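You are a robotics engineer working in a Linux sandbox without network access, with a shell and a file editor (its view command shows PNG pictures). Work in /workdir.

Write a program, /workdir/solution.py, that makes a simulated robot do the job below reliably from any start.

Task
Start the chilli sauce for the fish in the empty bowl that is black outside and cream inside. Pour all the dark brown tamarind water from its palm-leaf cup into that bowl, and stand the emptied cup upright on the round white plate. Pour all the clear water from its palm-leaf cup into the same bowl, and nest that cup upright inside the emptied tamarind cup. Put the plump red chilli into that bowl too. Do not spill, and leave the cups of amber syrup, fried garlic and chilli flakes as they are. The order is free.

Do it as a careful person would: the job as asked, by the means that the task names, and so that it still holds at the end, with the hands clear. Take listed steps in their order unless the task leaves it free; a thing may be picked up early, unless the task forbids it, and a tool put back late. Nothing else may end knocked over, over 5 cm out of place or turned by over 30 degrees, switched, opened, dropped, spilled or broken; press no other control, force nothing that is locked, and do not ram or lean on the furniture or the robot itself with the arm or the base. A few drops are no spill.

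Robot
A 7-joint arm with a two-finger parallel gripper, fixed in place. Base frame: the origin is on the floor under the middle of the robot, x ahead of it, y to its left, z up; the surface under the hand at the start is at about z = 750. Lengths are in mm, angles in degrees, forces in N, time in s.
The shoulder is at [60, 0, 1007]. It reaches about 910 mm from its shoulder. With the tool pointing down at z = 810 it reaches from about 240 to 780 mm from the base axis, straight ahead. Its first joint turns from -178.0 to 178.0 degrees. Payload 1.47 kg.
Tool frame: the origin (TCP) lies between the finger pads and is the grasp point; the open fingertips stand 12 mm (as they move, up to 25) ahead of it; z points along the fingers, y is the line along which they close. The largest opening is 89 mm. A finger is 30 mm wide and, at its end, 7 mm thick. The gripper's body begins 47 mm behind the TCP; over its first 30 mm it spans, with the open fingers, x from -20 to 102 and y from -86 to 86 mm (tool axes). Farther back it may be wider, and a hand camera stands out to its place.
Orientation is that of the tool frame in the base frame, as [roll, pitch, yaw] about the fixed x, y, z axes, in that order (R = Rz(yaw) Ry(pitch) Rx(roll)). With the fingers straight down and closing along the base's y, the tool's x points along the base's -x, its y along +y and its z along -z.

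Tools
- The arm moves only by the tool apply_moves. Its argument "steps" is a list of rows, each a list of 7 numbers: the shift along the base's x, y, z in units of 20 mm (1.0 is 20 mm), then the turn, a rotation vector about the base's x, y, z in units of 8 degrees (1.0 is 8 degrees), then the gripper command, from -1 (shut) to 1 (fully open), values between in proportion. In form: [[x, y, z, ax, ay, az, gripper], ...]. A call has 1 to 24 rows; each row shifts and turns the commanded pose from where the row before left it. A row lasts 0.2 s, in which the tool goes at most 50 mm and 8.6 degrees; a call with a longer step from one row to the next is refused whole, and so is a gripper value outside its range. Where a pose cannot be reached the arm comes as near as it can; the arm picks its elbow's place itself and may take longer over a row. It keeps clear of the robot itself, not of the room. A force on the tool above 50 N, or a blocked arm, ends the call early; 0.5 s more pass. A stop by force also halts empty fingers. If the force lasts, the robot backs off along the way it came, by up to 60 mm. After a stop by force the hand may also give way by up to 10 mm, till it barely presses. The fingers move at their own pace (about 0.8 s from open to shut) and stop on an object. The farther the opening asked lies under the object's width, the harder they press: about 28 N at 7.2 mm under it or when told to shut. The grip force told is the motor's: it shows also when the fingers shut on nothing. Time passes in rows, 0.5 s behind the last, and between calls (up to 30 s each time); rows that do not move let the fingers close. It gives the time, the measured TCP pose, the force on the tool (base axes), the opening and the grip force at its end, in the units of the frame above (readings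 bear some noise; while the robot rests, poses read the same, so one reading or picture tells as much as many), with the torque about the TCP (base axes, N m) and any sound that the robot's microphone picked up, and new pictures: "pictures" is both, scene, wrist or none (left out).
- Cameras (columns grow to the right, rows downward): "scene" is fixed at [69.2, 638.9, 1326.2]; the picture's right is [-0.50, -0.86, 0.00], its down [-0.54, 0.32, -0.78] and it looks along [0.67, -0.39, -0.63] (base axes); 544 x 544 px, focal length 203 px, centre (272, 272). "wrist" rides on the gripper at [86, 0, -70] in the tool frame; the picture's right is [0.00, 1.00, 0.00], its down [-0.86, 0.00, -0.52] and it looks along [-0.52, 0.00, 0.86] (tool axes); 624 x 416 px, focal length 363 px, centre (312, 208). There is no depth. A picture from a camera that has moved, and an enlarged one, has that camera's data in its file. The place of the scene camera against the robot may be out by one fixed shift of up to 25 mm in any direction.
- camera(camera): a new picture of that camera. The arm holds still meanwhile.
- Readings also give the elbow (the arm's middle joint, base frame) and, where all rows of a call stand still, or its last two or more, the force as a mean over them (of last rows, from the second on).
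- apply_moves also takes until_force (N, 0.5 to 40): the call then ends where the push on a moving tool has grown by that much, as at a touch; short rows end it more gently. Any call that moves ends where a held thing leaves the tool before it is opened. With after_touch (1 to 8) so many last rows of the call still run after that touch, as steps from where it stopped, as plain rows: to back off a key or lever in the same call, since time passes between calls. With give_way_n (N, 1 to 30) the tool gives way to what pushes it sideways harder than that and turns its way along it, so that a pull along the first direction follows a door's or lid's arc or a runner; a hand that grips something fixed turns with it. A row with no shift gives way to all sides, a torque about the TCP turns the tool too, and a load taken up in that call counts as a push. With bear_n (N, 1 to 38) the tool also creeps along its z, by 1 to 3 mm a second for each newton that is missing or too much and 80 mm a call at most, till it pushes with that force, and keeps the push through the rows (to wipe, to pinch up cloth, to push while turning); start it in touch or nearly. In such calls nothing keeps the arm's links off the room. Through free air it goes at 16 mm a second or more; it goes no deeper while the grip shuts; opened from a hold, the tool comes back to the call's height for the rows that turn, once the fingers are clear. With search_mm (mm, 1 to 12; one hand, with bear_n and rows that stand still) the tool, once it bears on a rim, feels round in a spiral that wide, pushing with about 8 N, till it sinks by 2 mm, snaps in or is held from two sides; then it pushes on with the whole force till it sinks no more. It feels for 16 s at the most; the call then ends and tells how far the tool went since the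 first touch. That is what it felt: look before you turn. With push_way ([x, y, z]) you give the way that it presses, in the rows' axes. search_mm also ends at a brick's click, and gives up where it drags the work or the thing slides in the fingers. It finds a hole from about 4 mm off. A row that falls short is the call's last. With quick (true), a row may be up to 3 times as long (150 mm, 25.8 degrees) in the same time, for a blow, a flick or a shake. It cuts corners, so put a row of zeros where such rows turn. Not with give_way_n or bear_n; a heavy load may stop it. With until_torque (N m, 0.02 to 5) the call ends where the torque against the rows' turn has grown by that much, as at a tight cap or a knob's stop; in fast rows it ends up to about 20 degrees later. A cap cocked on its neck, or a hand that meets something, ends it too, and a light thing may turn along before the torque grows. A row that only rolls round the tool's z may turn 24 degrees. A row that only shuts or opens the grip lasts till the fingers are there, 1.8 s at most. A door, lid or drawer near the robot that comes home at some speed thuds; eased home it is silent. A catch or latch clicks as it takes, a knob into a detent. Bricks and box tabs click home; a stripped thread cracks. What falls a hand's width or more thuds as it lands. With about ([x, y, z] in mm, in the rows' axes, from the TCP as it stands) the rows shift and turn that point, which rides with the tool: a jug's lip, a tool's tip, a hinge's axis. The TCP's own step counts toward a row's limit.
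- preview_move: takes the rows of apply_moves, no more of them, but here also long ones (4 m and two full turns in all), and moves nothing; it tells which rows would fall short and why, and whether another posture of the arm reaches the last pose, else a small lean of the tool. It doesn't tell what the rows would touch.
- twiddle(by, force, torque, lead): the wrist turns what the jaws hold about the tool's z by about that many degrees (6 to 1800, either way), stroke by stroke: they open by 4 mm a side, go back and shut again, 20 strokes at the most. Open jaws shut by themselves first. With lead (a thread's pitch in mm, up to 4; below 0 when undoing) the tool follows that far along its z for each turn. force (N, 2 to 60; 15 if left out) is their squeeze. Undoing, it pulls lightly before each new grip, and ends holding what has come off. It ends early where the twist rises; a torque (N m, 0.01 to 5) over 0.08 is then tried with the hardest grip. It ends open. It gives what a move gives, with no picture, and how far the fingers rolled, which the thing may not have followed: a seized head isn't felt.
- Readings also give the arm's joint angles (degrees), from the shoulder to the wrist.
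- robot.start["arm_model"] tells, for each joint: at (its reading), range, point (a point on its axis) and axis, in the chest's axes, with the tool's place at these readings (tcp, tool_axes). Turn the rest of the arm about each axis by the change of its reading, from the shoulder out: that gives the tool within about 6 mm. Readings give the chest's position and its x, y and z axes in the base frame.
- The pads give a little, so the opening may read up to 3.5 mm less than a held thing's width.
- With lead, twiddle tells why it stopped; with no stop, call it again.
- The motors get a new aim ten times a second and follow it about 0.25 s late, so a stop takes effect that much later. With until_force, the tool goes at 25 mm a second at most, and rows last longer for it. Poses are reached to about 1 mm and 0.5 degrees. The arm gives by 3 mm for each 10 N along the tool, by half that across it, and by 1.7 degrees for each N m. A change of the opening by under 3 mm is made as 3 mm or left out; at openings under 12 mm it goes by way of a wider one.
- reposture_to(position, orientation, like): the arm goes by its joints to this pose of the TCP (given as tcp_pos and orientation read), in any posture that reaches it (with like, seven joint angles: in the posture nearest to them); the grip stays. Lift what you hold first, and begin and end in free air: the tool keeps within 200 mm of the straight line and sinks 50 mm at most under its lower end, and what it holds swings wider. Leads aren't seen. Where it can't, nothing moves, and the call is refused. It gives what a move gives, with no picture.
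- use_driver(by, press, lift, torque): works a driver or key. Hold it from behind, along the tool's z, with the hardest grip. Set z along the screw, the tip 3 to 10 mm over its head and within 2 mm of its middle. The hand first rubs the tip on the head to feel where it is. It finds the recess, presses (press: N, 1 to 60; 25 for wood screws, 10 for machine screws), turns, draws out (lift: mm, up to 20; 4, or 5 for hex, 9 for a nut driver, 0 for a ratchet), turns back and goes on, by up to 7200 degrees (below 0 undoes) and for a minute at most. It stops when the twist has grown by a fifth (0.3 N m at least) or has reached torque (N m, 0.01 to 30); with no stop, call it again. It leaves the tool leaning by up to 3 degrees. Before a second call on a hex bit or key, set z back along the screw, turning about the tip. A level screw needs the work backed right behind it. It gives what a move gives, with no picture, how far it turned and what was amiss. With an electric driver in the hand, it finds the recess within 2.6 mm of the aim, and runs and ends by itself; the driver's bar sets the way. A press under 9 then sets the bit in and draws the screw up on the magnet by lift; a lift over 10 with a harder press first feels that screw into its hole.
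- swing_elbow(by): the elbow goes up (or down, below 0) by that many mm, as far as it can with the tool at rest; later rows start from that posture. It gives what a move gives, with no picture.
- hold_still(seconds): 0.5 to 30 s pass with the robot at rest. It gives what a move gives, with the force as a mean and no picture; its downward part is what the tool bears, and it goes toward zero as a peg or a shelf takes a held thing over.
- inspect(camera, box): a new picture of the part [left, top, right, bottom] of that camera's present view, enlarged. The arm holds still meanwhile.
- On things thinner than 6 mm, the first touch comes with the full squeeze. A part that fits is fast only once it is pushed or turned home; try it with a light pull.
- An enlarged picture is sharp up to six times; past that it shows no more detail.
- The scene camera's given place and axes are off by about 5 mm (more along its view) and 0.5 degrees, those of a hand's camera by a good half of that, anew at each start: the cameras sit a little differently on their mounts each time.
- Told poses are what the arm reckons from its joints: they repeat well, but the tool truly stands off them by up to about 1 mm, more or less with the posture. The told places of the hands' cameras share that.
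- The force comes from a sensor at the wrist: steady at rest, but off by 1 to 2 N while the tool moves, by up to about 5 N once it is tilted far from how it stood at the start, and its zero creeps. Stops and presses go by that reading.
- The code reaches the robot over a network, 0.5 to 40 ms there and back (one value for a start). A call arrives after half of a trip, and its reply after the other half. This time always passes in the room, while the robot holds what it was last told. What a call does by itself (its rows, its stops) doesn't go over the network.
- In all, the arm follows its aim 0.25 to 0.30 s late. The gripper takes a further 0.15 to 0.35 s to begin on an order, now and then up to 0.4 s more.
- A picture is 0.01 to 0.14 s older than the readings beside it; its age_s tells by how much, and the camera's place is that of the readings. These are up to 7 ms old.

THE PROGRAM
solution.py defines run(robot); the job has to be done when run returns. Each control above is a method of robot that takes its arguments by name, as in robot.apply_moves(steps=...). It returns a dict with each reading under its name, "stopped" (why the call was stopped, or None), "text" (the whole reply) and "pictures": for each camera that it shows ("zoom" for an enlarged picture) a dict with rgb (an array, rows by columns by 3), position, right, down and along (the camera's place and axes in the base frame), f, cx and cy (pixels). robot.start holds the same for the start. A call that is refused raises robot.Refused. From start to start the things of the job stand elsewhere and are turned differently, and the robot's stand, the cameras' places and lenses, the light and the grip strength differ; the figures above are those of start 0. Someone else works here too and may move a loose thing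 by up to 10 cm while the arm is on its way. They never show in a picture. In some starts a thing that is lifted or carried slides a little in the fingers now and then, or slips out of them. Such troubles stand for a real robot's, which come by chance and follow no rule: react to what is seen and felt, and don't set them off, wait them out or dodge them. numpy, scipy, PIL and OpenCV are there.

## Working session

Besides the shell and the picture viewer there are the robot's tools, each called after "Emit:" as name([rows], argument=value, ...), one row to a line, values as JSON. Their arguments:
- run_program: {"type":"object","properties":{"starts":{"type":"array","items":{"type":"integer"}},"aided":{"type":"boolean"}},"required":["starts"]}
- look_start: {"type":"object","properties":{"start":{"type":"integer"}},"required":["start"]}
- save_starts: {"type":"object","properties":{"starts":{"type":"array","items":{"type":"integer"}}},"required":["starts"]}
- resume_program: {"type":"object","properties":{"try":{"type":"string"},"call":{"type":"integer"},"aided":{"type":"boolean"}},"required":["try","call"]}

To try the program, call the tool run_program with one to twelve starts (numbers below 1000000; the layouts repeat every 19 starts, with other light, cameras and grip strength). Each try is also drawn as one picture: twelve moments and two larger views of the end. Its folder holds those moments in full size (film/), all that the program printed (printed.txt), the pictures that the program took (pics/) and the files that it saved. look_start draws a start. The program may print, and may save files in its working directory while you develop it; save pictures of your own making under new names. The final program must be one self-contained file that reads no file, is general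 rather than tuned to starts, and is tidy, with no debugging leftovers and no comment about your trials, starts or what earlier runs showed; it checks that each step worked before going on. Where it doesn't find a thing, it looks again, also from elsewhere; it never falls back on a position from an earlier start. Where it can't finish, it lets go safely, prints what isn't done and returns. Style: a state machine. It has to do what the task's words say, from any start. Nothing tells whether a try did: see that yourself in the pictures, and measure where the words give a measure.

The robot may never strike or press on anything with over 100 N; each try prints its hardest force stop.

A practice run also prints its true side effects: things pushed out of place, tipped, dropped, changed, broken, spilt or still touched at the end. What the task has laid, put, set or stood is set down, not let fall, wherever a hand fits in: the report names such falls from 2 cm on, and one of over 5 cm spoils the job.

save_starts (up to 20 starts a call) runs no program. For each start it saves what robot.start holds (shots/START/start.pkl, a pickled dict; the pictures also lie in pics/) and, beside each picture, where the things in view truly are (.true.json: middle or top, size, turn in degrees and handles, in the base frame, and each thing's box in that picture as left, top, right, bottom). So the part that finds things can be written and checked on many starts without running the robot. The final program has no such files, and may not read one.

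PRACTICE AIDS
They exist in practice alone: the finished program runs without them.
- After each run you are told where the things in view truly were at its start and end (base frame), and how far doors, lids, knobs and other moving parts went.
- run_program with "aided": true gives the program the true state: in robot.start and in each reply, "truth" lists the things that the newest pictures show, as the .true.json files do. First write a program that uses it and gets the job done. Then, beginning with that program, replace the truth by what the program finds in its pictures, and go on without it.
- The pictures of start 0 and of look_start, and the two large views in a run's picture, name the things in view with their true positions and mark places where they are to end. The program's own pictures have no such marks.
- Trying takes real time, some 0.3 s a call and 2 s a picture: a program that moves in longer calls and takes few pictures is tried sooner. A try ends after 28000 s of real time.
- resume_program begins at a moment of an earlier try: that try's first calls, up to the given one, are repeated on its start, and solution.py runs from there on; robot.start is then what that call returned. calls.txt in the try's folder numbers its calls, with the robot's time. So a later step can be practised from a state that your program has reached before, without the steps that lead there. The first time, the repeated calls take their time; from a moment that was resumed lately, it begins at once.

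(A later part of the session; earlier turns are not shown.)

```bash
cd /workdir && sed -n 520,900p solution.py
```

```text
    def axes(self):
        return turn(self.yaw, self.pitch, self.roll)

    def points(self, local):
        return local @ self.axes.T + self.at

    def shifted(self, by):
        return replace(self, at=self.at + by)

    def at_height(self, z):
        return replace(self, at=np.array([self.at[0], self.at[1], z]))


@dataclass(frozen=True, eq=False)
class Hold:
    """Where the tool is in the frame of the held thing."""
    shift: np.ndarray
    axes: np.ndarray

    def tool(self, pose):
        return pose.at + pose.axes @ self.shift, pose.axes @ self.axes


BARE = Hold(np.zeros(3), DOWN)


def finger_points(opening, side):
    """Corners of one finger and its linkage in the tool frame."""
    tip = tip_length(opening)
    return np.array([(x, side * (opening / 2 + y), z) for x in (-16, 16)
                     for y, z in ((-1, tip), (8, tip), (-1, -47), (25, tip - 38), (42, -47))])


def hand_points(opening):
    """Points on the outside of the fingers, the gripper's body, the camera and the wrist."""
    body = [(x, y, z) for x, y in ((-22, 0), (-22, 45), (-22, -45), (60, 0), (104, 18), (104, -18)) for z in (-47, -95)]
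    wrist = [(48 * c, 48 * s, z) for c, s, _ in map(heading, range(0, 360, 60)) for z in (-130, -200, -280)]
    return np.vstack([finger_points(opening, 1), finger_points(opening, -1), body, wrist])


class Kinematics:
    """The arm's joints, to tell beforehand which poses it reaches with its elbow up."""
    EASY = np.array([(-120, 120), (-48, 100), (-1, 1), (38, 174), (-120, 120), (-20, 150), (-169, 169)])

    def __init__(self, start):
        model = start["arm_model"]
        chest, origin = np.array(start["chest axes"]), np.array(start["chest position"])
        self.angles = np.array(model["at"])
        self.points = np.array(model["point"]) @ chest + origin
        self.axes = np.array(model["axis"]) @ chest
        self.axes /= np.linalg.norm(self.axes, axis=1, keepdims=True)
        self.tcp = np.array(model["tcp"]) @ chest + origin
        self.tool_axes = (np.array(model["tool_axes"]) @ chest).T
        self.shoulder = self.points[0]

    def bearing(self, place):
        return float(np.degrees(np.arctan2(place[1] - self.shoulder[1], place[0] - self.shoulder[0])))

    def forward(self, angles):
        spin, shift, points, axes = np.eye(3), np.zeros(3), [], []
        turns = Rotation.from_rotvec(self.axes * (angles - self.angles)[:, None], degrees=True).as_matrix()
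        for point, axis, joint in zip(self.points, self.axes, turns):
            points.append(spin @ point + shift)
            axes.append(spin @ axis)
            shift = shift + spin @ (point - joint @ point)
            spin = spin @ joint
        return spin @ self.tcp + shift, spin @ self.tool_axes, np.array(points), np.array(axes)

    def posture(self, tcp, tool_axes):
        """Joint angles for this tool pose, or None if it is not within easy reach."""
        bearing = self.bearing(tcp)
        facing = np.degrees(np.arctan2(-tool_axes[0, 1], tool_axes[1, 1]))
        angles = np.array([bearing, 10, 0, 100, 0, 70, wrap(bearing + 180 - facing)], float)
        for _ in range(30):
            place, attitude, points, axes = self.forward(angles)
            miss = np.r_[(tcp - place) / 300, Rotation.from_matrix(tool_axes @ attitude.T).as_rotvec()]
            if np.abs(miss).max() < 5e-4:
                easy = np.all((angles >= self.EASY[:, 0]) & (angles <= self.EASY[:, 1]))
                return angles if easy else None
            jacobian = np.vstack([np.cross(axes, place - points).T / 300, axes.T])
            jacobian[:, 2] = 0
            change = jacobian.T @ np.linalg.solve(jacobian @ jacobian.T + 1e-4 * np.eye(6), miss)
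            angles += np.degrees(change * min(1.0, 0.4 / np.abs(change).max()))
        return None


class Arm:
    """Smooth, checked moves of the hand or of what it holds, and pictures from the wrist."""

    def __init__(self, robot):
        self.robot = robot
        self.reading = robot.start
        self.joints = Kinematics(robot.start)
        self.command = float(np.clip(2 * self.opening / OPEN - 1, -1, 1))
        self.hold = BARE
        self.mount_error = np.zeros(6)

    @property
    def opening(self):
        return self.reading["width"]

    @property
    def holding(self):
        return self.hold is not BARE

    @property
    def tool(self):
        attitude = Rotation.from_euler("xyz", self.reading["orientation"], degrees=True)
        return np.array(self.reading["tcp_pos"], float), attitude.as_matrix()

    @property
    def pose(self):
        tcp, tool_axes = self.tool
        axes = tool_axes @ self.hold.axes.T
        yaw, roll, pitch = Rotation.from_matrix(axes).as_euler("ZXY", degrees=True)
        return Pose(tcp - axes @ self.hold.shift, yaw, pitch, roll)

    def outward(self, place, twist=0.0):
        """The yaw that has the camera facing away from the robot, plus a twist of the last joint."""
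        return self.joints.bearing(place) + 180.0 + twist

    def twist(self, pose):
        return wrap(pose.yaw - self.outward(pose.at))

    def reaches(self, pose):
        return self.joints.posture(*self.hold.tool(pose)) is not None

    def hand(self, pose, opening=None):
        tcp, tool_axes = self.hold.tool(pose)
        return hand_points(opening or self.opening) @ tool_axes.T + tcp

    def between(self, start, goal, share, tuck=0.0):
        """A pose on the way: straight, but round the robot's column and never through the last joint's end."""
        at = start.at + (goal.at - start.at) * share
        radius = apart(at, self.joints.shoulder)
        least = min(apart(start.at, self.joints.shoulder), apart(goal.at, self.joints.shoulder), 300.0)
        wanted = max(radius - tuck * np.sin(np.pi * share), least)
        at = at + heading(self.joints.bearing(at)) * (wanted - radius)
        twist, pitch, roll = (a + (b - a) * share for a, b in (
            (self.twist(start), self.twist(goal)), (start.pitch, goal.pitch), (start.roll, goal.roll)))
        return Pose(at, self.outward(at, twist), pitch, roll)

    def move(self, goal, speed=200.0, spin=38.0, tuck=0.0):
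        """Go to the goal, easing in and out; speed and spin are the top rates, per second."""
        start = self.pose
        self.follow(lambda share: self.between(start, goal, share, tuck), speed, spin)

    def follow(self, path, speed, spin):
        tools = [self.hold.tool(path(share)) for share in np.linspace(0, 1, 21)]
        steps = np.array([self._step(a, b) for a, b in zip(tools, tools[1:])])
        seconds = 20 * max(np.linalg.norm(steps[:, :3], axis=1).max() / speed,
                           np.linalg.norm(steps[:, 3:], axis=1).max() / spin)
        parts = int(np.ceil(seconds / 4.0 + 1e-6))
        rates = np.ones(int(np.ceil(seconds / parts / 0.2)) + 3)
        ramp = np.minimum(np.arange(len(rates)), np.arange(len(rates))[::-1])
        rates = np.minimum((ramp + 1) / 4.0, rates)
        for part in range(parts):
            self._run([path((part + share) / parts) for share in np.cumsum(rates) / rates.sum()])
            if self.reading["stopped"]:
                raise Setback(f"the move was stopped ({self.reading['stopped']})")
        if np.linalg.norm(self.tool[0] - tools[-1][0]) > 8:
            raise Setback("the arm fell short of its goal")

    def lower(self, goal, force=3.5, step=3.0):
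        """Go slowly to the goal; tells whether a touch ended the move."""
        start = self.pose
        count = int(np.clip(np.linalg.norm(goal.at - start.at) / step, 2, 24))
        return self.feel([self.between(start, goal, share) for share in np.arange(1, count + 1) / count], force)

    def feel(self, poses, force):
        """Go slowly through these poses; tells whether a touch with this force ended the move."""
        self._run(poses, until_force=force)
        return bool(self.reading["stopped"])

    def reposture(self, pose):
        """Go by the joints to the elbow-up posture for this pose."""
        tcp, tool_axes = self.hold.tool(pose)
        angles = self.joints.posture(tcp, tool_axes)
        if angles is None:
            raise Setback("the pose is out of reach")
        orientation = Rotation.from_matrix(tool_axes).as_euler("xyz", degrees=True)
        self._call("reposture_to", position=tcp.tolist(), orientation=orientation.tolist(), like=angles.tolist())

    def grip(self, opening):
        self.command = float(np.clip(2 * opening / OPEN - 1, -1, 1))
        self._call("apply_moves", steps=[[0, 0, 0, 0, 0, 0, self.command]])

    def close_on(self, width, gently):
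        """Close on a thing of about this width, if gently then step by step; tells whether it is held."""
        for opening in np.arange(width + 7, width - 12, -3.0) if gently else (width + 6, width - 14):
            self.grip(opening)
            if self.reading["grasp_force"] >= 5.0:
                return abs(self.opening - width) < 6
        return False

    def take_up(self, pose):
        """From now on, move the thing in the fingers, which has this pose."""
        tcp, tool_axes = self.tool
        self.hold = Hold(pose.axes.T @ (tcp - pose.at), pose.axes.T @ tool_axes)

    def let_go(self, opening):
        """Ease the grip first, so that the thing settles between the fingers, then open."""
        self.hold = BARE
        self.grip(self.opening + 3.5)
        self.grip(opening)

    def wait(self, seconds):
        self._call("hold_still", seconds=seconds)

    def look(self):
        self._call("camera", camera="wrist")
        return self.view()

    def view(self):
        view = View(self.reading["pictures"]["wrist"], self.mount_error)
        tcp, tool_axes = self.tool
        for side in (1, -1):
            view.hide(finger_points(self.opening, side) @ tool_axes.T + tcp)
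        return view

    @staticmethod
    def _step(a, b):
        return np.r_[b[0] - a[0], Rotation.from_matrix(b[1] @ a[1].T).as_rotvec(degrees=True)]

    def _run(self, poses, **options):
        tools = [self.tool] + [self.hold.tool(pose) for pose in poses]
        rows = [(self._step(a, b) / (20, 20, 20, 8, 8, 8)).tolist() + [self.command] for a, b in zip(tools, tools[1:])]
        self._call("apply_moves", steps=rows, **options)

    def _call(self, name, **arguments):
        try:
            reply = getattr(self.robot, name)(**arguments)
        except self.robot.Refused as refusal:
            raise Setback(f"{name} was refused ({refusal})") from None
        self.reading = {**self.reading, **reply}
        if self.holding and self.reading["grasp_force"] < 2.0:
            self._regain_grip()

    def _regain_grip(self):
        """Tighten a grip that has gone slack; if the fingers meet nothing, the thing is gone."""
        hold, stopped, self.hold = self.hold, self.reading["stopped"], BARE
        for _ in range(2):
            self.grip(max(self.opening - 3.5, 4.0))
            if self.reading["grasp_force"] >= 2.0:
                self.hold, self.reading["stopped"] = hold, stopped
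                return
        raise Dropped("the thing slipped out of the fingers")


# ---------------------------------------------------------------- the job

CUPS = ("tamarind", "water")
CLEAR = 842.0                                   # whatever travels keeps its underside above this
SURVEY = [np.array([490.0, y, TABLE]) for y in (150.0, 470.0, -170.0)]
POURS = ((80.0, 1.5), (90.0, 4.0))              # tilt and seconds; the second only if something is left
GOALS = {
    "chilli placed": "the chilli is not in the bowl",
    "tamarind empty": "the tamarind water is not all in the bowl",
    "tamarind placed": "the tamarind cup does not stand on the plate",
    "water empty": "the clear water is not all in the bowl",
    "water placed": "the water cup is not nested in the tamarind cup",
    "water upright": "the water cup was not seen to come to rest upright",
}
MOST_PICKS = 8                                  # of any one thing


class Job:
    """The state machine. Each state is a method that checks its own work and returns the next state."""

    def __init__(self, robot):
        self.arm = Arm(robot)
        self.things = {}                        # the latest sight of each thing
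        self.done = set()
        self.tries = Counter()
        self.item = None                        # what is being handled
        self.flip = 0.0                         # 180 when the held cup's high end is at the heading
        self.grip_width = OPEN                  # the opening when the held cup was gripped
        self.roll = 0.0                         # how far it has rolled since
        self.gripped = None                     # a picture of it just after that, and its rim's points then
        self.view = None                        # the latest picture

    def run(self):
        state = self.survey
        while state is not None:
            try:
                state = state()
            except (Setback, ValueError, cv2.error) as setback:     # the last two: a picture that fits nothing
                print(f"{state.__name__}: {setback}")
                state = self.recover(state, setback)
        for goal, lack in GOALS.items():
            if goal not in self.done:
                print(f"Not done: {lack}.")

    def recover(self, failed, setback):
        """Back off into free air and choose the state to go on with."""
        arm = self.arm
        self.tries[failed.__name__, self.item] += 1
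        again = self.tries[failed.__name__, self.item] < 3
        if isinstance(setback, Dropped):
            self.things[self.item] = Thing(self.item, arm.pose.at_height(TABLE).at)
            if self.item in CUPS and f"{self.item} poured" not in self.done:
                print(f"The {self.item} cup was full when it fell; some may have been spilt.")
        try:
            self.back_off()
        except Setback as trouble:
            print(f"back_off: {trouble}")
        if failed == self.retire:
            return self.retire if again else None
        if failed == self.survey:
            return self.survey if again else self.retire
        if not arm.holding:
            return self.check if failed != self.check or again else self.retire
        if again and failed != self.pick:
            return failed
        return self.park if failed != self.park else self.retire

    # ------------------------------------------------------------ states

    def survey(self):
        """Photograph the table from above, calibrate the camera on the cloth and note where things are."""
        arm = self.arm
        views = [arm.look()]
        arm.grip(OPEN)
        for place in SURVEY:
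            pose = self.viewpoint(place, 520.0, 180.0, CAMERA_LEAN, CAMERA_LEAN)
            if place is SURVEY[0]:
                arm.reposture(pose)
            else:
                arm.move(pose)
            views.append(arm.look())
        arm.mount_error = measure_mount_error(views)
        seen = [thing for view in views[1:] for thing in (
            find_cups(view, WORK_AREA) + find_dishes(view, "bowl", WORK_AREA) + find_dishes(view, "plate", WORK_AREA)
            + find_chillies(view, WORK_AREA) + find_bottles(view))]
        for kind in {thing.kind for thing in seen}:
            self.things[kind] = best([thing for thing in seen if thing.kind == kind])
        return self.choose

    def choose(self):
        """Take up the next part of the job that is still open."""
        self.item = self.next_item()
        self.tries[self.item] += 1
        return self.pick if self.item else self.check

    def pick(self):
        """Find the item, grip it from above and lift it."""
        arm, kind = self.arm, self.item
        opening = 52.0 if kind == "chilli" else OPEN
        arm.grip(opening)
        thing, grasp, height = self.search(kind, 230.0), None, 55.0
        for _ in range(8):
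            grasp = self.plan_grasp(thing, opening, near=grasp)
            self.travel(grasp.shifted(UP * height))
            nearer = self.spot(kind, self.look(), thing.at) if height > 40 else self.sight_again(thing, 4.0)
            if nearer and height < 40:
                break
            height = 36.0 if nearer and apart(nearer.at, thing.at) < 8 else 55.0
            thing = nearer or self.search(kind, 260.0)
        else:
            raise Setback(f"the {kind} does not stay in one place")
        if arm.lower(grasp, step=4.0) and arm.pose.at[2] > grasp.at[2] + 4:
            raise Setback("the fingers met something on the way down")
        if not arm.close_on(GRIP_WIDTH[kind], gently=kind == "chilli"):
            raise Setback(f"the fingers did not close on the {kind}")
        self.flip = 0.0 if abs(wrap(thing.yaw - grasp.yaw)) < 90 else 180.0
        self.grip_width, self.roll = arm.opening, 0.0
        across = heading(grasp.yaw + 90)
        arm.take_up(Pose(thing.at + across * ((arm.pose.at - thing.at) @ across), grasp.yaw))
        self.gripped = self.portrait()
        del self.things[kind]
        arm.move(arm.pose.at_height(CLEAR), speed=70.0)
        if kind == "chilli":
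            return self.lay_chilli
        if f"{kind} poured" not in self.done:
            return self.pour
        return self.stand if kind == "tamarind" else self.nest

    def lay_chilli(self):
        """Lower the chilli into the bowl until it touches, and let go."""
        arm = self.arm
```

```bash
cd /workdir && sed -n 900,1300p solution.py
```

```text
        def stages(bowl):
            over = self.first_reachable(Pose(bowl.at + UP * (CLEAR - TABLE), arm.outward(bowl.at, twist), pitch)
                                        for pitch in (0, -6, -12) for twist in (0, 30, -30))
            return over.shifted(UP * 15), over.shifted(UP * -12)

        self.approach("bowl", stages)
        arm.lower(arm.pose.at_height(TABLE + 8), force=2.5)
        arm.let_go(40.0)
        arm.move(arm.pose.at_height(CLEAR + 40))
        self.inspect_bowl()
        return self.choose

    def pour(self):
        """Tip the cup over its end, with the lip above the middle of the bowl, until it is empty."""
        arm, kind = self.arm, self.item

        def stages(bowl):
            level = self.plan_pour(bowl)(0.0)
            return level.shifted(heading(level.yaw) * 30 + UP * 15), level

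        tipped = self.plan_pour(self.approach("bowl", stages))
        for tilt, seconds in POURS:
            arm.follow(lambda share: tipped(tilt * share), speed=60.0, spin=11.0)
            arm.wait(seconds)
            arm.follow(lambda share: tipped(tilt * (1 - share)), speed=120.0, spin=25.0)
            self.level_cup()
            if not holds_liquid(arm.look(), self.held_rim, arm.pose):
                self.done.add(f"{kind} empty")
                break
        self.done.add(f"{kind} poured")
        return self.stand if kind == "tamarind" else self.park

    def stand(self):
        """Stand the emptied tamarind cup in the middle of the plate."""
        arm = self.arm

        def stages(plate):
            seat = self.first_reachable(Pose(plate.at, arm.outward(plate.at, twist))
                                        for twist in (90, -90, 60, -60, 30, -30, 0))
            return seat.at_height(PLATE_FLOOR + 60), seat.at_height(PLATE_FLOOR + 25)

        self.approach("plate", stages)
        self.touch_down(PLATE_FLOOR)
        self.release(PLATE_FLOOR)
        self.inspect_plate()
        return self.choose

    def park(self):
        """Set the held thing down on bare cloth near the plate, to be picked up afresh."""
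        arm = self.arm
        places = [np.array([x, y, TABLE]) for x in range(330, 581, 25) for y in range(-200, 451, 25)]
        goal = self.things["plate"].at if "plate" in self.things else arm.pose.at

        def merit(place):
            gaps = [apart(place, thing.at) - OBSTACLES[kind][0]
                    for kind, thing in self.things.items() if kind in OBSTACLES]
            return min(gaps + [85.0]) - 0.1 * apart(place, goal)

        for _ in range(4):
            place = max(places, key=merit)
            self.look_from(place, 300.0)
            view = self.look()
            free = [spot for spot in places if apart(spot, place) < 80 and is_bare(view, spot, 65.0)]
            if free:
                place = max(free, key=merit)
                self.travel(self.first_reachable(Pose(place + UP * 25, arm.outward(place, twist))
                                                 for twist in (0, 45, -45, 90, -90)))
                self.level_cup()
                self.touch_down(TABLE)
                self.release(TABLE)
                return self.choose
            places = [spot for spot in places if apart(spot, place) > 80]
        raise Setback("there is no free place on the table")

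    def nest(self):
        """Seat the emptied water cup in the tamarind cup, pointing the same way.

        A cup that is let go above its seat may jump or jam, so one that has slid or does not seat is gripped anew.
        """
        def stages(lower):
            seat = self.first_reachable(Pose(lower.at, lower.yaw + self.flip + more) for more in (0, 180))
            return seat.at_height(NEST_FLOOR + 75), seat.at_height(NEST_FLOOR + 45)

        if "tamarind placed" not in self.done:
            return self.park
        may_regrip = self.tries["water"] < MOST_PICKS
        self.approach("tamarind", stages)
        if may_regrip and not self.looks_as_in(self.gripped, grain=1):
            return self.park
        self.centre_lower_cup()
        if may_regrip and not self.looks_as_in(self.gripped, grain=1):
            return self.park
        if self.touch_down(NEST_FLOOR) > 1.5 and may_regrip:
            return self.park
        self.note("water upright", self.release(NEST_FLOOR))
        self.inspect_plate()
        return self.choose

    def check(self):
        """Look at the bowl and the plate; whatever is not as it should be is taken up again."""
        self.inspect_bowl()
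        self.inspect_plate()
        return self.choose if self.next_item() else self.retire

    def retire(self):
        """Let go of anything still held, as low as it goes, and take the hand up out of the way."""
        arm = self.arm
        if arm.holding:
            arm.lower(arm.pose.at_height(TABLE - 5))
            arm.let_go(arm.opening + 20)
        self.back_off()
        self.look_from(SURVEY[0], 450.0)
        return None

    # ------------------------------------------------------------ handling

    def next_item(self):
        for item in ("chilli",) + CUPS:
            waiting = item == "water" and "water poured" in self.done and "tamarind placed" not in self.done
            if f"{item} placed" not in self.done and not waiting and self.tries[item] < MOST_PICKS:
                return item
        return None

    def approach(self, kind, stages):
        """Carry the load through stages(vessel), making sure at each that the vessel stays put; returns it."""
        vessel = self.things.get(kind) or self.search(kind, 250.0)
        for _ in range(4):
            sight = vessel
            for stage, slack in enumerate((8.0, 4.0) if SHAPES[kind].round else (4.0, 4.0)):
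                self.level_cup()
                self.travel(stages(vessel)[stage])
                sight = self.sight_again(sight, slack)
                if sight is None:
                    break
            else:
                self.level_cup()
                return vessel
            vessel = self.search(kind, 250.0)
        raise Setback(f"the {kind} does not stay in one place")

    def level_cup(self):
        """Allow for a held cup having rolled between the fingers, which narrows their opening."""
        arm = self.arm
        if self.item not in CUPS:
            return
        size = float(np.degrees(np.arccos(min(arm.opening / self.grip_width, 1.0))))
        if abs(size - abs(self.roll)) < 10:
            return
        pose = arm.pose
        guesses = []
        for roll in (size, -size):
            rolled = replace(pose, roll=pose.roll + roll - self.roll)
            guesses.append(rolled.shifted(pose.points(UP * 30) - rolled.points(UP * 30)))
        first = fits_better(arm.look(), *map(self.held_points, guesses))
        self.roll = size if first else -size
        arm.take_up(guesses[0 if first else 1])
        arm.move(pose, speed=60.0, spin=20.0)

    def centre_lower_cup(self):
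        """Sway the held cup just above its seat, less each time, which nudges the lower cup into line."""
        arm = self.arm
        over = arm.pose.at_height(NEST_FLOOR + 3.8)
        ways = np.array([(1, 0, 0), (-1, 0, 0), (0, 0, 0), (0, 0.8, 0), (0, -0.8, 0), (0, 0, 0)])
        if not arm.lower(over.shifted(UP * 5)):
            arm.feel([over] + [replace(over, at=over.points(size * way)) for size in (5, 3.5, 2) for way in ways], 4.0)

    def touch_down(self, floor):
        """Lower the held thing until it touches; tells how far above this floor that was."""
        self.arm.lower(self.arm.pose.at_height(floor - 5), force=2.5)
        height = self.arm.pose.at[2] - floor
        if height > 22:
            raise Setback("something is in the way of the load")
        return height

    def release(self, floor):
        """Let go of the thing that stands on this floor and lift the hand off; tells whether it kept still."""
        arm = self.arm
        self.things[self.item] = Thing(self.item, arm.pose.at_height(floor).at, arm.pose.yaw + self.flip)
        standing = self.portrait()
        arm.let_go(arm.opening + 20)
        kept_still = self.looks_as_in(standing, grain=3)
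        arm.move(arm.pose.shifted(UP * 60), speed=120.0)
        arm.grip(OPEN)
        return kept_still

    def back_off(self):
        """Go straight up out of whatever is near, and hold the hand or its load level."""
        arm = self.arm
        if not arm.holding and arm.reading["grasp_force"] > 1.0:
            arm.let_go(min(arm.opening + 20, OPEN))
        pose = arm.pose
        arm.move(pose.shifted(UP * max(10.0, CLEAR - self.underside(pose))), speed=80.0)
        if arm.holding:
            arm.move(Pose(arm.pose.at, pose.yaw), speed=80.0, spin=20.0)

    # ------------------------------------------------------------ looking

    def look(self):
        """A picture with the held thing masked out."""
        self.view = self.arm.look()
        if self.arm.holding:
            self.view.hide(self.held_points(self.arm.pose), margin=6)
        return self.view

    @property
    def held_rim(self):
        if self.item == "chilli":
            return np.array([(x, y, 9.0) for x in (-55, 55) for y in (-22, 22)])
        return SHAPES[self.item].rim @ turn(self.flip).T

    def held_points(self, pose):
        return pose.points(np.vstack([self.held_rim, self.held_rim * (0.45, 0.55, 0.0)]))

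    def portrait(self):
        """A picture of the held thing, and points round its inside."""
        return self.arm.look(), self.arm.pose.points(self.held_rim * (0.95, 0.9, 1.0))

    def looks_as_in(self, portrait, grain):
        """Whether the thing between the fingers still looks as in this portrait."""
        before, points = portrait
        return likeness(before, self.arm.look(), points, grain) > 0.33

    def spot(self, kind, view, near):
        """The thing of this kind in this view, near a place or anywhere; None if it does not show."""
        area = WORK_AREA if near is None else around(near, 130.0)
        if kind == "chilli":
            found = find_chillies(view, area)
        elif kind not in CUPS:
            found = find_dishes(view, kind, area)
        elif f"{kind} poured" not in self.done:
            found = [cup for cup in find_cups(view, area) if cup.kind == kind]
        else:
            found = find_emptied_cups(view, kind, PLATE_FLOOR, area) + find_emptied_cups(view, kind, TABLE, area)
            found = [cup for cup in found if (cup.at[2] > TABLE) == self.is_at("plate", cup.at, 80.0)
                     and not (kind == "water" and self.is_at("tamarind", cup.at, 30.0))]
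        if found:
            self.things[kind] = best(found)
        return best(found)

    def is_at(self, kind, place, reach):
        return kind in self.things and apart(place, self.things[kind].at) < reach

    def sight_again(self, thing, slack):
        """The thing as a new picture shows it, if it is still within slack of its place."""
        view = self.look()
        if thing.kind == "chilli":
            again = best(find_chillies(view, around(thing.at, 30.0)))
        else:
            again = refit(view, view.contrast(thing.at[2]), thing)
        there = again and again.support > 0.65 and again.seen > 0.12 and apart(again.at, thing.at) < slack
        return again if there else None

    def search(self, kind, distance):
        """Look closely at a thing; if it is not there, look from higher up and then over the whole table."""
        for _ in range(3):
            if kind in self.things:
                place = self.things[kind].at
                self.look_from(place + UP * 30, distance)
                thing = self.spot(kind, self.look(), place)
                if thing and apart(thing.at, place) < 45:
                    return thing
                if thing:
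                    continue
            last = [self.things.pop(kind).at] if kind in self.things else []
            for place in last + SURVEY:
                self.look_from(place, 400.0)
                if self.spot(kind, self.look(), None):
                    break
            else:
                break
        raise Setback(f"the {kind} cannot be found")

    def inspect_bowl(self):
        bowl = self.search("bowl", 240.0)
        self.note("chilli placed", chilli_shows_in(self.view, bowl))

    def inspect_plate(self):
        plate = self.search("plate", 270.0)
        cup = best(find_emptied_cups(self.view, "tamarind", PLATE_FLOOR, around(plate.at, 50.0)))
        self.note("tamarind placed", cup is not None)
        self.note("water placed", cup is not None and gap_share(self.view, cup) > 0.2)
        if cup:
            self.things["tamarind"] = cup

    def note(self, goal, holds):
        (self.done.add if holds else self.done.discard)(goal)

    # ------------------------------------------------------------ planning

    def clearance(self, pose, opening=None, but=()):
        """The least gap between the hand in this pose and the things on the table."""
        points = self.arm.hand(pose, opening)
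        gaps = [np.inf]
        for kind, thing in self.things.items():
            if kind in OBSTACLES and kind not in but:
                radius, top = OBSTACLES[kind]
                aside = np.linalg.norm(points[:, :2] - thing.at[:2], axis=1) - radius
                gaps.append(np.maximum(aside, points[:, 2] - top - (thing.at[2] - TABLE)).min())
        return float(min(gaps))

    def first_reachable(self, poses, gap=12.0):
        for pose in poses:
            if self.arm.reaches(pose) and self.clearance(pose, but=("plate", "bowl") + CUPS) > gap:
                return pose
        raise Setback("the place is out of reach")

    def viewpoint(self, place, distance, yaw, pitch, off_axis):
        """The pose that has the place in view, off_axis degrees from the fingers' direction."""
        pose = Pose(np.zeros(3), yaw, pitch)
        tcp, tool_axes = self.arm.hold.tool(pose)
        ray = turn(0.0, -off_axis) @ UP
        return replace(pose, at=place - tool_axes @ (CAMERA + distance * ray) - tcp)

    def look_from(self, place, distance):
        """Bring the camera about this far from the place; a held cup stays level."""
        arm = self.arm
        lean = float(np.interp(apart(place, arm.joints.shoulder), [330, 520], [0, 25]))
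        pitches = [0.0] if arm.holding and self.item in CUPS else [lean, lean + 12, lean - 12]
        now = float(np.clip(arm.twist(arm.pose), -90, 90)) if arm.holding else 0.0
        off_axis = 15.0 if arm.holding else 25.0
        poses = (self.viewpoint(place, distance + further, arm.outward(place, twist), pitch, off_axis)
                 for further in (0, 50, -50, -100) for pitch in pitches for twist in (now, 0, 45, -45, 90, -90))
        self.travel(self.first_reachable((pose for pose in poses if self.underside(pose) > CLEAR - 12), gap=35.0))

    def underside(self, pose):
        points = self.arm.hand(pose)
        if self.arm.holding:
            points = np.vstack([points, self.held_points(pose)])
        return float(points[:, 2].min())

    def travel(self, goal):
        """Go to the goal above everything low and round the bottle."""
        arm = self.arm
        speed = 110.0 if arm.holding else 220.0

        def raised(pose):
            return pose.shifted(UP * max(0.0, CLEAR - 12 - self.underside(pose)))

        short = 35.0 if self.underside(goal) > CLEAR - 20 else 15.0
        if apart(arm.pose.at, goal.at) < short and abs(wrap(arm.pose.yaw - goal.yaw)) < 15:
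            arm.move(goal, speed)
            return
        if raised(arm.pose).at[2] > arm.pose.at[2] + 3:
            arm.move(raised(arm.pose), speed)
        start, end = arm.pose, raised(goal)

        def room(tuck):
            return min(self.clearance(arm.between(start, end, share, tuck), but=set(OBSTACLES) - {"bottle"})
                       for share in np.linspace(0.1, 0.9, 9))

        arm.move(end, speed, tuck=max((0.0, 60.0, 130.0), key=lambda tuck: min(room(tuck), 40.0)))
        if end.at[2] > goal.at[2] + 0.5:
            arm.move(goal, speed)

    def plan_grasp(self, thing, opening, near=None):
        """The grip across the thing that leans least, keeps clear of its neighbours and can be lifted."""
        arm = self.arm
        to_nest = thing.kind == "water" and "water poured" in self.done
        at = thing.at + UP * (NEST_GRIP_HEIGHT if to_nest else GRIP_HEIGHT[thing.kind])
        leans = sorted(((pitch, roll) for pitch in range(-12, 13, 3) for roll in range(-6, 7, 3)),
                       key=lambda lean: abs(lean[0]) + 3 * abs(lean[1]))
        options = []
        for yaw in (thing.yaw, thing.yaw + 180.0):
            if near is not None and abs(wrap(yaw - near.yaw)) > 90:
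                continue
            for pitch, roll in leans:
                pose = Pose(at, yaw, pitch, roll)
                if abs(arm.twist(pose)) < 160 and arm.reaches(pose) and arm.reaches(pose.shifted(UP * (CLEAR - TABLE))):
                    room = self.clearance(pose, opening, but=(thing.kind,))
                    cost = abs(pitch) + 3 * abs(roll) + abs(arm.twist(pose)) / 20 + 3 * max(0.0, 12 - room)
                    options.append((cost, pose))
                    break
        if not options:
            raise Setback(f"the {thing.kind} is out of reach")
        return min(options, key=lambda option: option[0])[1]

    def plan_pour(self, bowl):
        """The held cup's pose for each tilt, facing a way in which the arm can tip it fully."""
        arm = self.arm
        lip = max(self.held_rim, key=lambda point: point[0])

        def facing(yaw):
            def tipped(tilt):
                height = np.interp(tilt, [0, 35, 80], [CLEAR - 8 + lip[2], 835, 828])
                ahead = heading(yaw) * np.interp(tilt, [0, 20], [22, 0])
                return Pose(bowl.at + ahead + UP * (height - TABLE) - turn(yaw, tilt) @ lip, yaw, tilt)
            return tipped

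        side = 1.0 if arm.twist(arm.pose) > -20 else -1.0
        for twist in (90, 105, 75, 120, 60, -90, -105, -75, -120, -60):
            tipped = facing(arm.outward(bowl.at, side * twist))
            poses = [tipped(tilt) for tilt in (0, 30, 60, 90)]
            if all(arm.reaches(pose) and self.clearance(pose, but=("bowl",)) > 15 for pose in poses):
                return tipped
        raise Setback("the arm cannot tip the cup over the bowl")


def run(robot):
    Job(robot).run()
```

View /tmp/e1.png

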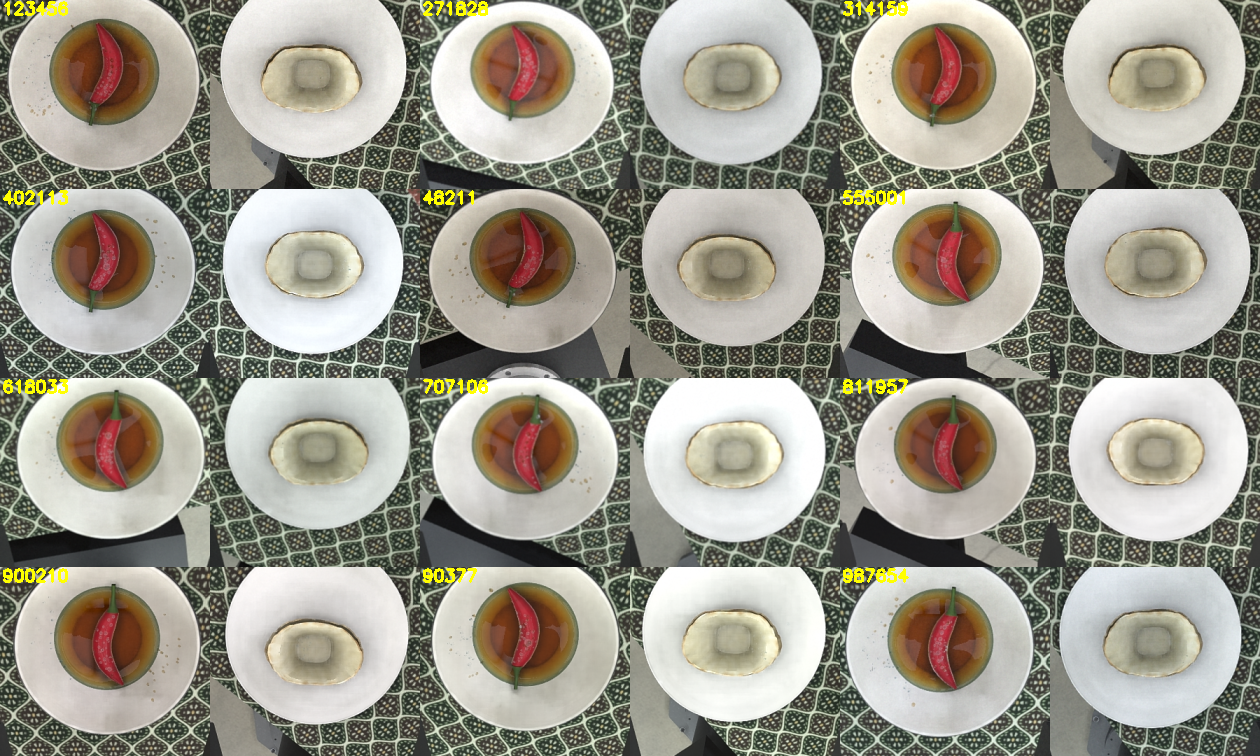

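View /tmp/e2.png

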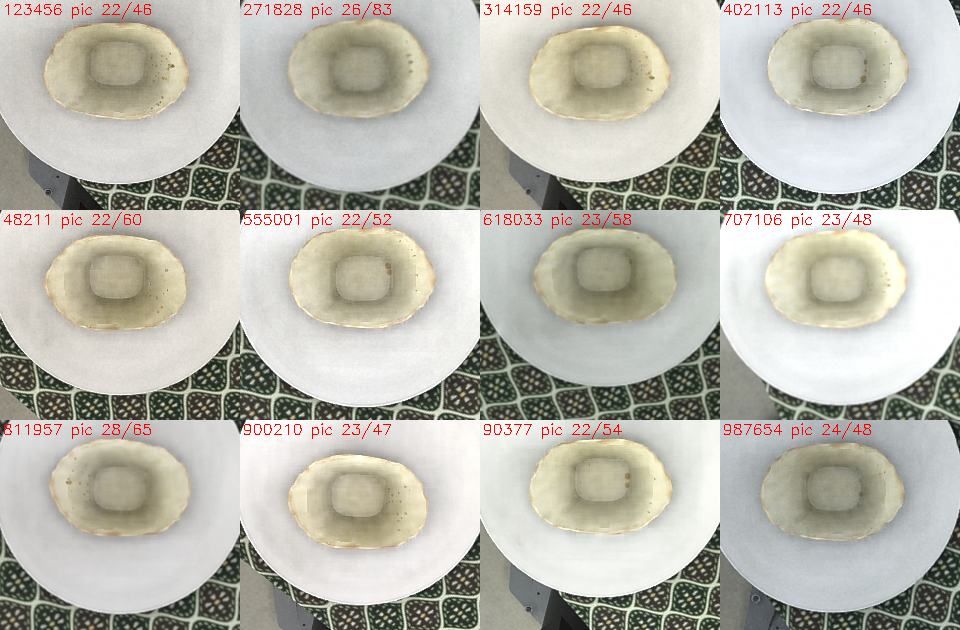

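```bash
cd /workdir && for s in 48211 811957 271828; do echo "== $s"; cat runs/058_start$s/printed.txt; ls runs/058_start$s; done; head -c 6000 runs/058_start811957/calls.txt
```

```text
== 48211
pour: the arm cannot tip the cup over the bowl
pour: the arm cannot tip the cup over the bowl
pour: the arm cannot tip the cup over the bowl
pour: the arm cannot tip the cup over the bowl
calls.txt
film
film.png
pics
printed.txt
solution.py
== 811957
stand: apply_moves was refused (row 1 steps farther than a row can; nothing moved)
calls.txt
film
film.png
pics
printed.txt
solution.py
== 271828
calls.txt
film
film.png
pics
printed.txt
solution.py
1 0.0 s camera
2 0.8 s apply_moves
3 4.9 s reposture_to
4 4.9 s camera
5 7.9 s apply_moves
6 7.9 s camera
7 12.5 s apply_moves
8 12.5 s camera
9 23.1 s apply_moves
10 25.7 s apply_moves
11 25.7 s camera
12 27.7 s apply_moves
13 29.1 s apply_moves
14 29.1 s camera
15 30.5 s apply_moves
16 30.5 s camera
17 31.9 s apply_moves
18 33.9 s apply_moves
19 33.9 s camera
20 35.5 s apply_moves
21 35.6 s camera
22 37.4 s apply_moves
23 37.4 s camera
24 38.8 s apply_moves
25 38.8 s camera
26 41.2 s apply_moves
27 42.4 s apply_moves
28 43.7 s apply_moves
29 45.0 s apply_moves
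30 46.2 s apply_moves
31 46.2 s camera
32 48.8 s apply_moves
33 53.2 s apply_moves
34 53.2 s camera
35 54.8 s apply_moves
36 54.8 s camera
37 59.8 s apply_moves
38 61.0 s apply_moves
39 62.1 s apply_moves
40 63.9 s apply_moves
41 65.5 s apply_moves
42 65.5 s camera
43 67.0 s apply_moves
44 69.3 s apply_moves
45 69.3 s camera
46 72.3 s apply_moves
47 73.6 s apply_moves
48 73.7 s camera
49 75.2 s apply_moves
50 75.2 s camera
51 77.4 s apply_moves
52 78.8 s apply_moves
53 79.9 s apply_moves
54 80.0 s camera
55 82.5 s apply_moves
56 86.7 s apply_moves
57 86.7 s camera
58 88.3 s apply_moves
59 88.4 s camera
60 93.4 s apply_moves
61 98.3 s apply_moves
62 100.4 s hold_still
63 104.9 s apply_moves
64 105.0 s camera
65 109.5 s apply_moves
66 110.9 s apply_moves
67 110.9 s camera
68 111.0 s camera
69 112.8 s apply_moves
70 114.3 s apply_moves
71 115.3 s apply_moves
72 116.9 s apply_moves
73 118.4 s apply_moves
74 122.0 s apply_moves
75 125.5 s apply_moves
76 126.9 s apply_moves
77 126.9 s camera
78 128.5 s apply_moves
79 128.6 s camera
80 131.0 s apply_moves
81 131.0 s camera
82 132.2 s apply_moves
83 133.4 s apply_moves
84 133.4 s camera
85 135.2 s apply_moves
86 136.4 s apply_moves
87 137.8 s apply_moves
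88 141.6 s apply_moves
89 141.6 s camera
90 142.5 s apply_moves
91 145.9 s apply_moves
92 145.9 s camera
93 149.7 s apply_moves
94 151.1 s apply_moves
95 151.1 s camera
96 152.8 s apply_moves
97 152.9 s camera
98 155.3 s apply_moves
99 156.6 s apply_moves
100 157.8 s apply_moves
101 157.8 s camera
102 160.4 s apply_moves
103 164.2 s apply_moves
104 164.2 s camera
105 165.8 s apply_moves
106 165.8 s camera
107 170.8 s apply_moves
108 175.8 s apply_moves
109 177.8 s hold_still
110 182.4 s apply_moves
111 182.5 s camera
112 184.3 s apply_moves
113 184.3 s camera
114 187.9 s apply_moves
115 187.9 s camera
116 191.8 s apply_moves
117 193.6 s apply_moves
118 195.9 s apply_moves
119 196.0 s camera
120 197.4 s apply_moves
121 198.5 s apply_moves
122 198.6 s camera
123 200.3 s apply_moves
124 201.5 s apply_moves
125 202.3 s apply_moves
126 203.7 s apply_moves
127 205.6 s apply_moves
128 205.7 s camera
129 208.1 s apply_moves
130 208.2 s camera
131 209.9 s apply_moves
132 209.9 s camera
133 212.3 s apply_moves
134 213.7 s apply_moves
135 215.1 s apply_moves
136 215.1 s camera
137 217.7 s apply_moves
138 221.7 s apply_moves
139 221.7 s camera
140 223.3 s apply_moves
141 223.3 s camera
142 223.4 s camera
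143 226.4 s apply_moves
144 231.2 s apply_moves
145 231.2 s camera
146 233.0 s apply_moves
147 236.2 s apply_moves
148 236.2 s camera
149 240.0 s apply_moves
150 241.8 s apply_moves
151 241.8 s camera
152 243.6 s apply_moves
153 246.2 s apply_moves
154 246.2 s camera
155 247.4 s apply_moves
156 248.6 s apply_moves
157 248.6 s camera
158 250.4 s apply_moves
159 251.8 s apply_moves
160 252.5 s apply_moves
161 254.5 s apply_moves
162 254.5 s camera
163 256.9 s apply_moves
164 256.9 s camera
165 258.6 s apply_moves
166 258.6 s camera
167 260.8 s apply_moves
168 262.1 s apply_moves
169 263.3 s apply_moves
170 263.3 s camera
171 265.9 s apply_moves
172 269.9 s apply_moves
173 269.9 s camera
174 271.5 s apply_moves
175 271.6 s camera
176 271.6 s camera
177 274.6 s apply_moves
178 279.4 s apply_moves
179 279.4 s camera
180 280.6 s apply_moves
181 280.6 s camera
182 281.8 s apply_moves
183 282.9 s apply_moves
184 282.9 s camera
185 284.7 s apply_moves
186 285.9 s apply_moves
187 289.5 s apply_moves
188 289.5 s camera
189 292.4 s apply_moves
190 292.4 s camera
191 295.2 s apply_moves
192 295.3 s camera
193 296.7 s apply_moves
194 299.7 s apply_moves
```

```bash
cd /workdir && ls dev src; cat mk.sh; cat dev/sub.py; cat dev/pics.py
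```

```text
dev:
base.py
cal.py
cal2.py
cal3.py
cal4.py
chk.py
cyc2.py
cyc3.py
cycexp.py
dist.py
e1.py
e2.py
e3.py
e4.py
ends.py
ev1.py
ev2.py
ev3.py
ev4.py
ev5.py
ev6.py
expbase.py
final_v1.py
final_v2.py
fn.sh
gripexp.py
harness.py
inhand.py
kin.py
lg.py
lib.py
mid.py
nest2.py
nest3.py
nestchk.py
nestexp.py
nestpics.py
off.py
pic.py
pics.py
pollexp.py
polls.py
probe.py
rel.py
rel2.py
rimfit.py
sheet.py
slid.py
slipexp.py
sub.py
sum.py

src:
a_head.py
b_see.py
c_arm.py
d_job.py
cd /workdir
cat src/a_head.py src/b_see.py src/c_arm.py src/d_job.py > solution.py
[ "$1" = final ] || cat dev/harness.py >> solution.py
python3 -m py_compile solution.py
def sub(fn,a,b):
    fn={'A':'a_head','B':'b_see','C':'c_arm','D':'d_job'}[fn]; fn=f'/workdir/src/{fn}.py'
    s=open(fn).read(); assert s.count(a)==1,(fn,a,s.count(a)); open(fn,'w').write(s.replace(a,b))
def cut(fn,a,b,new):
    fn={'A':'a_head','B':'b_see','C':'c_arm','D':'d_job'}[fn]; fn=f'/workdir/src/{fn}.py'
    s=open(fn).read(); assert s.count(a)==1,(fn,a,s.count(a)); i=s.index(a); j=s.index(b,i+1); open(fn,'w').write(s[:i]+new+s[j:])
import sys,glob,cv2,numpy as np
run=sys.argv[1]
calls=[int(l.split()[0]) for l in open(run+'/calls.txt') if l.strip().endswith('camera')]
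fs=sorted(glob.glob(run+'/pics/*_wrist.png'))[1:]
F=dict(zip(calls,fs)); ims=[]
for n in sys.argv[2:]:
    im=cv2.imread(F[int(n)]); cv2.putText(im,n,(2,14),0,0.5,(0,0,255),1); ims.append(im)
if len(ims)%2 and len(ims)>1: ims.append(ims[0]*0)
cv2.imwrite('/tmp/a.png',np.vstack([np.hstack(ims[i:i+2]) for i in range(0,len(ims),2)])); print('ok')
```

```bash
cd /workdir && python3 dev/pics.py runs/058_start811957 54 57 59 64 67 68 77 79; cat dev/harness.py
```

```text
ok


# ---- development harness
import pickle as _pk
FAULTS={}
class _Spy:
    def __init__(s, robot):
        s._r = robot; s.Refused = robot.Refused; s.start = robot.start; s.log = []; s.n = 0; s.job = None
    def __getattr__(s, name):
        f = getattr(s._r, name)
        def g(**k):
            key=(s.state, s.job.item)
            if name=='apply_moves' and key in FAULTS and s.job.arm.holding:
                FAULTS[key]-=1
                if FAULTS[key]<0:
                    del FAULTS[key]; print('INJECT drop',key,s.n)
                    s._r.apply_moves(steps=[[0,0,0,0,0,0,min(1,2*(s.job.arm.opening+14)/89-1)]])
            r = f(**k); s.n += 1
            j = s.job
            s.log.append(dict(n=s.n, name=name, reply={a: b for a, b in r.items() if a != 'pictures'}, item=j.item, flip=j.flip, hold=(j.arm.hold.shift, j.arm.hold.axes), held=j.arm.holding, err=j.arm.mount_error, state=s.state))
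            if r.get('stopped') and 'as much as was asked' not in r['stopped']: print('  #', s.n, 'STOPPED', r['stopped'][:150])
            for line in r['text'].split('\n'):
                if 'sound' in line or 'out of reach' in line: print('  #', s.n, line[:200])
            return r
        return g
def run(robot):
    np.set_printoptions(suppress=True, precision=1, linewidth=170)
    import builtins, traceback, sys
    f = open('log.txt', 'w')
    global print
    def print(*a):
        t = ' '.join(str(x) for x in a).replace('np.float64', ''); f.write(t + '\n'); f.flush()
        if not t.startswith(' '): builtins.print(t[:200])
    spy = _Spy(robot); job = Job(spy); spy.job = job; spy.state = ''
    for name in ('survey', 'choose', 'pick', 'lay_chilli', 'pour', 'park', 'check', 'retire', 'stand', 'nest'):
        if hasattr(job, name):
            def mk(fn, name):
                def w():
                    spy.state = name; print(' >', name, job.item, 'call', spy.n, 't', job.arm.reading['clock'], 'J', job.arm.reading['joint angles'])
                    return fn()
                w.__name__ = name
                return w
            setattr(job, name, mk(getattr(job, name), name))
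    G=globals()
    def wrapf(name,fmt):
        fn=G[name]
        def w(*a,**k):
            r=fn(*a,**k); print('  '+name,spy.n,fmt(r,a)); return r
        G[name]=w
    wrapf('likeness',lambda r,a:'%d:%.2f'%(a[3],r)); wrapf('gap_share',lambda r,a:'%.2f sup %.2f'%(r,a[1].support)); wrapf('holds_liquid',lambda r,a:r); wrapf('chilli_shows_in',lambda r,a:r)
    def wrapm(name,fmt):
        fn=getattr(job,name)
        def w(*a,**k):
            r=fn(*a,**k); t=fmt(r,a)
            if t: print('  '+name,spy.n,t)
            return r
        setattr(job,name,w)
    wrapm('sight_again',lambda r,a:'%s %.2f %.2f %.1f'%(r.kind,r.support,r.seen,apart(r.at,a[0].at)) if r else 'GONE '+a[0].kind)
    wrapm('touch_down',lambda r,a:'%.1f'%r)
    wrapm('level_cup',lambda r,a:job.roll and 'roll %.0f'%job.roll)
    wrapm('spot',lambda r,a:'%s %.2f %.2f'%(r.kind,r.support,r.seen) if r else 'NONE '+a[0])
    try: job.run()
    finally: _pk.dump(spy.log, open('log.pkl', 'wb'))
```

View /tmp/a.png

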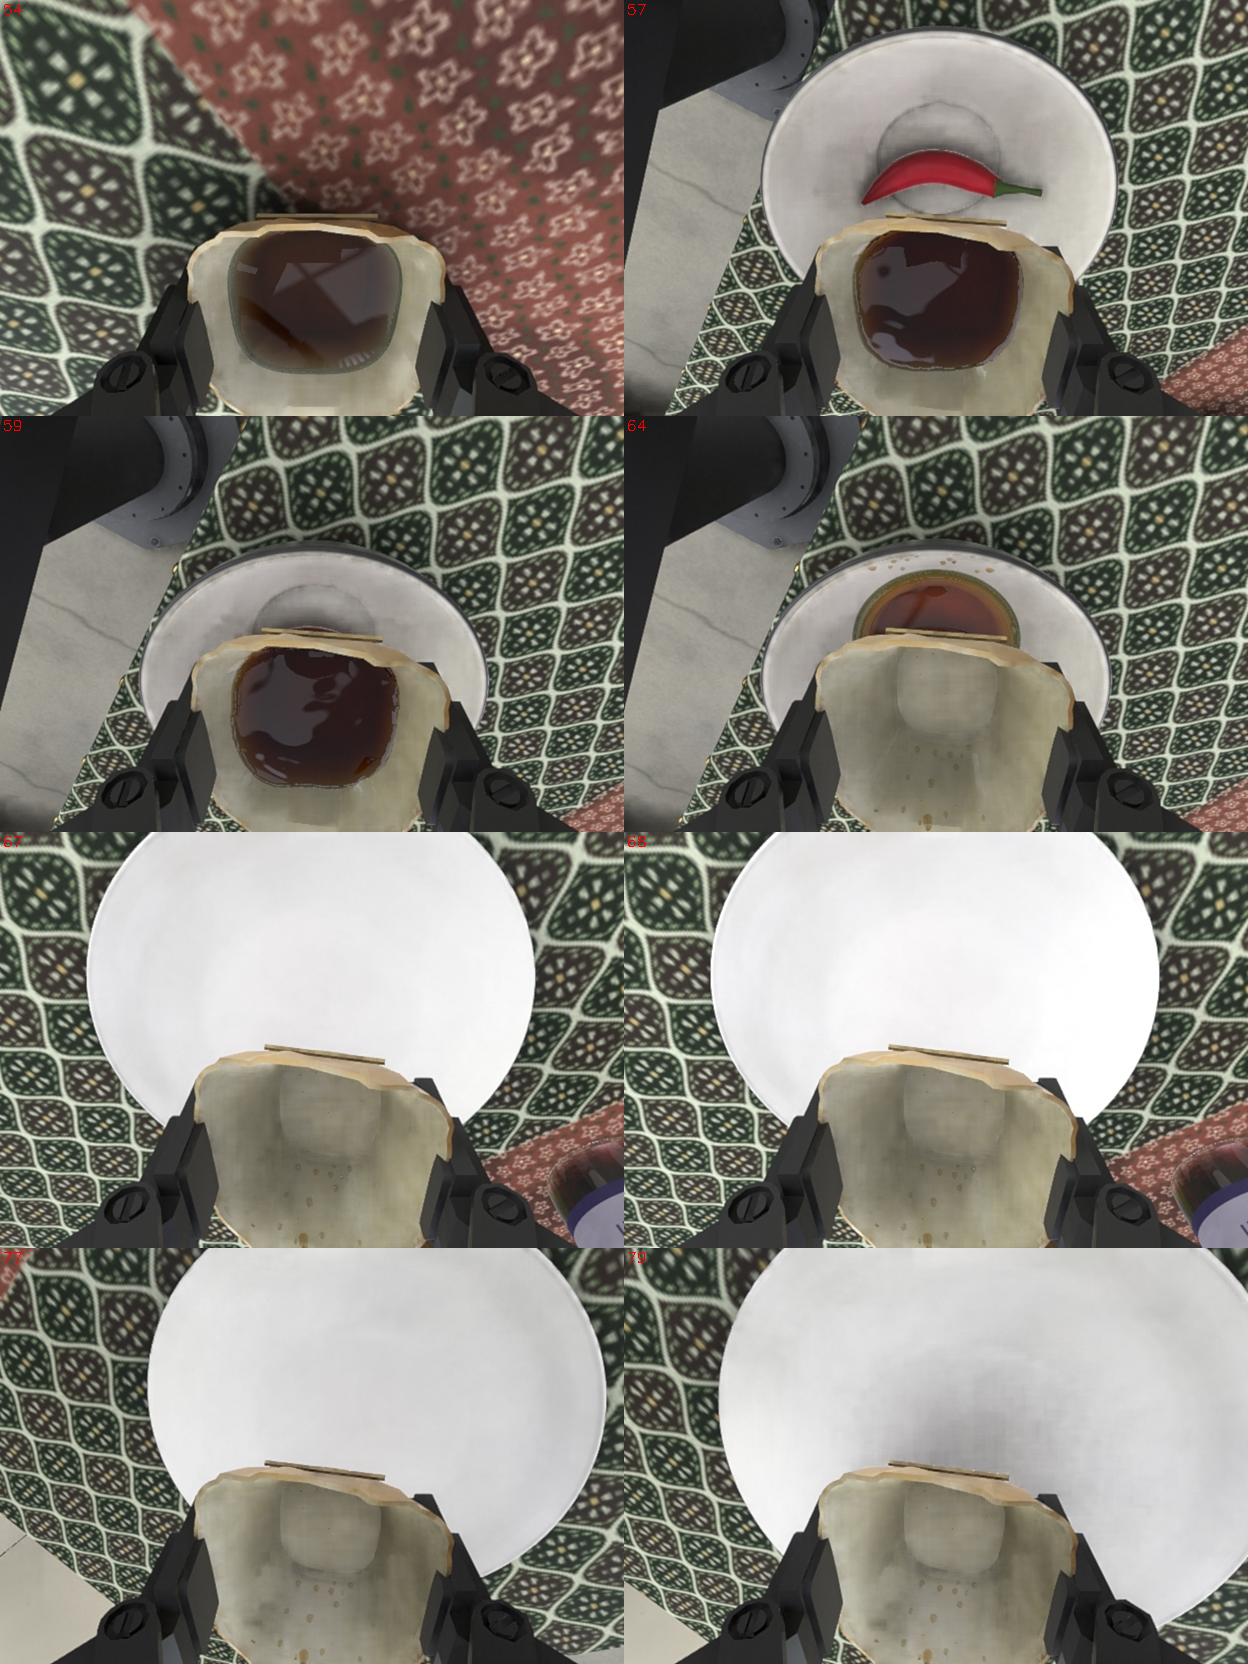

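```bash
cd /workdir && sh mk.sh && tail -3 solution.py
```

```text
    wrapm('spot',lambda r,a:'%s %.2f %.2f'%(r.kind,r.support,r.seen) if r else 'NONE '+a[0])
    try: job.run()
    finally: _pk.dump(spy.log, open('log.pkl', 'wb'))
```

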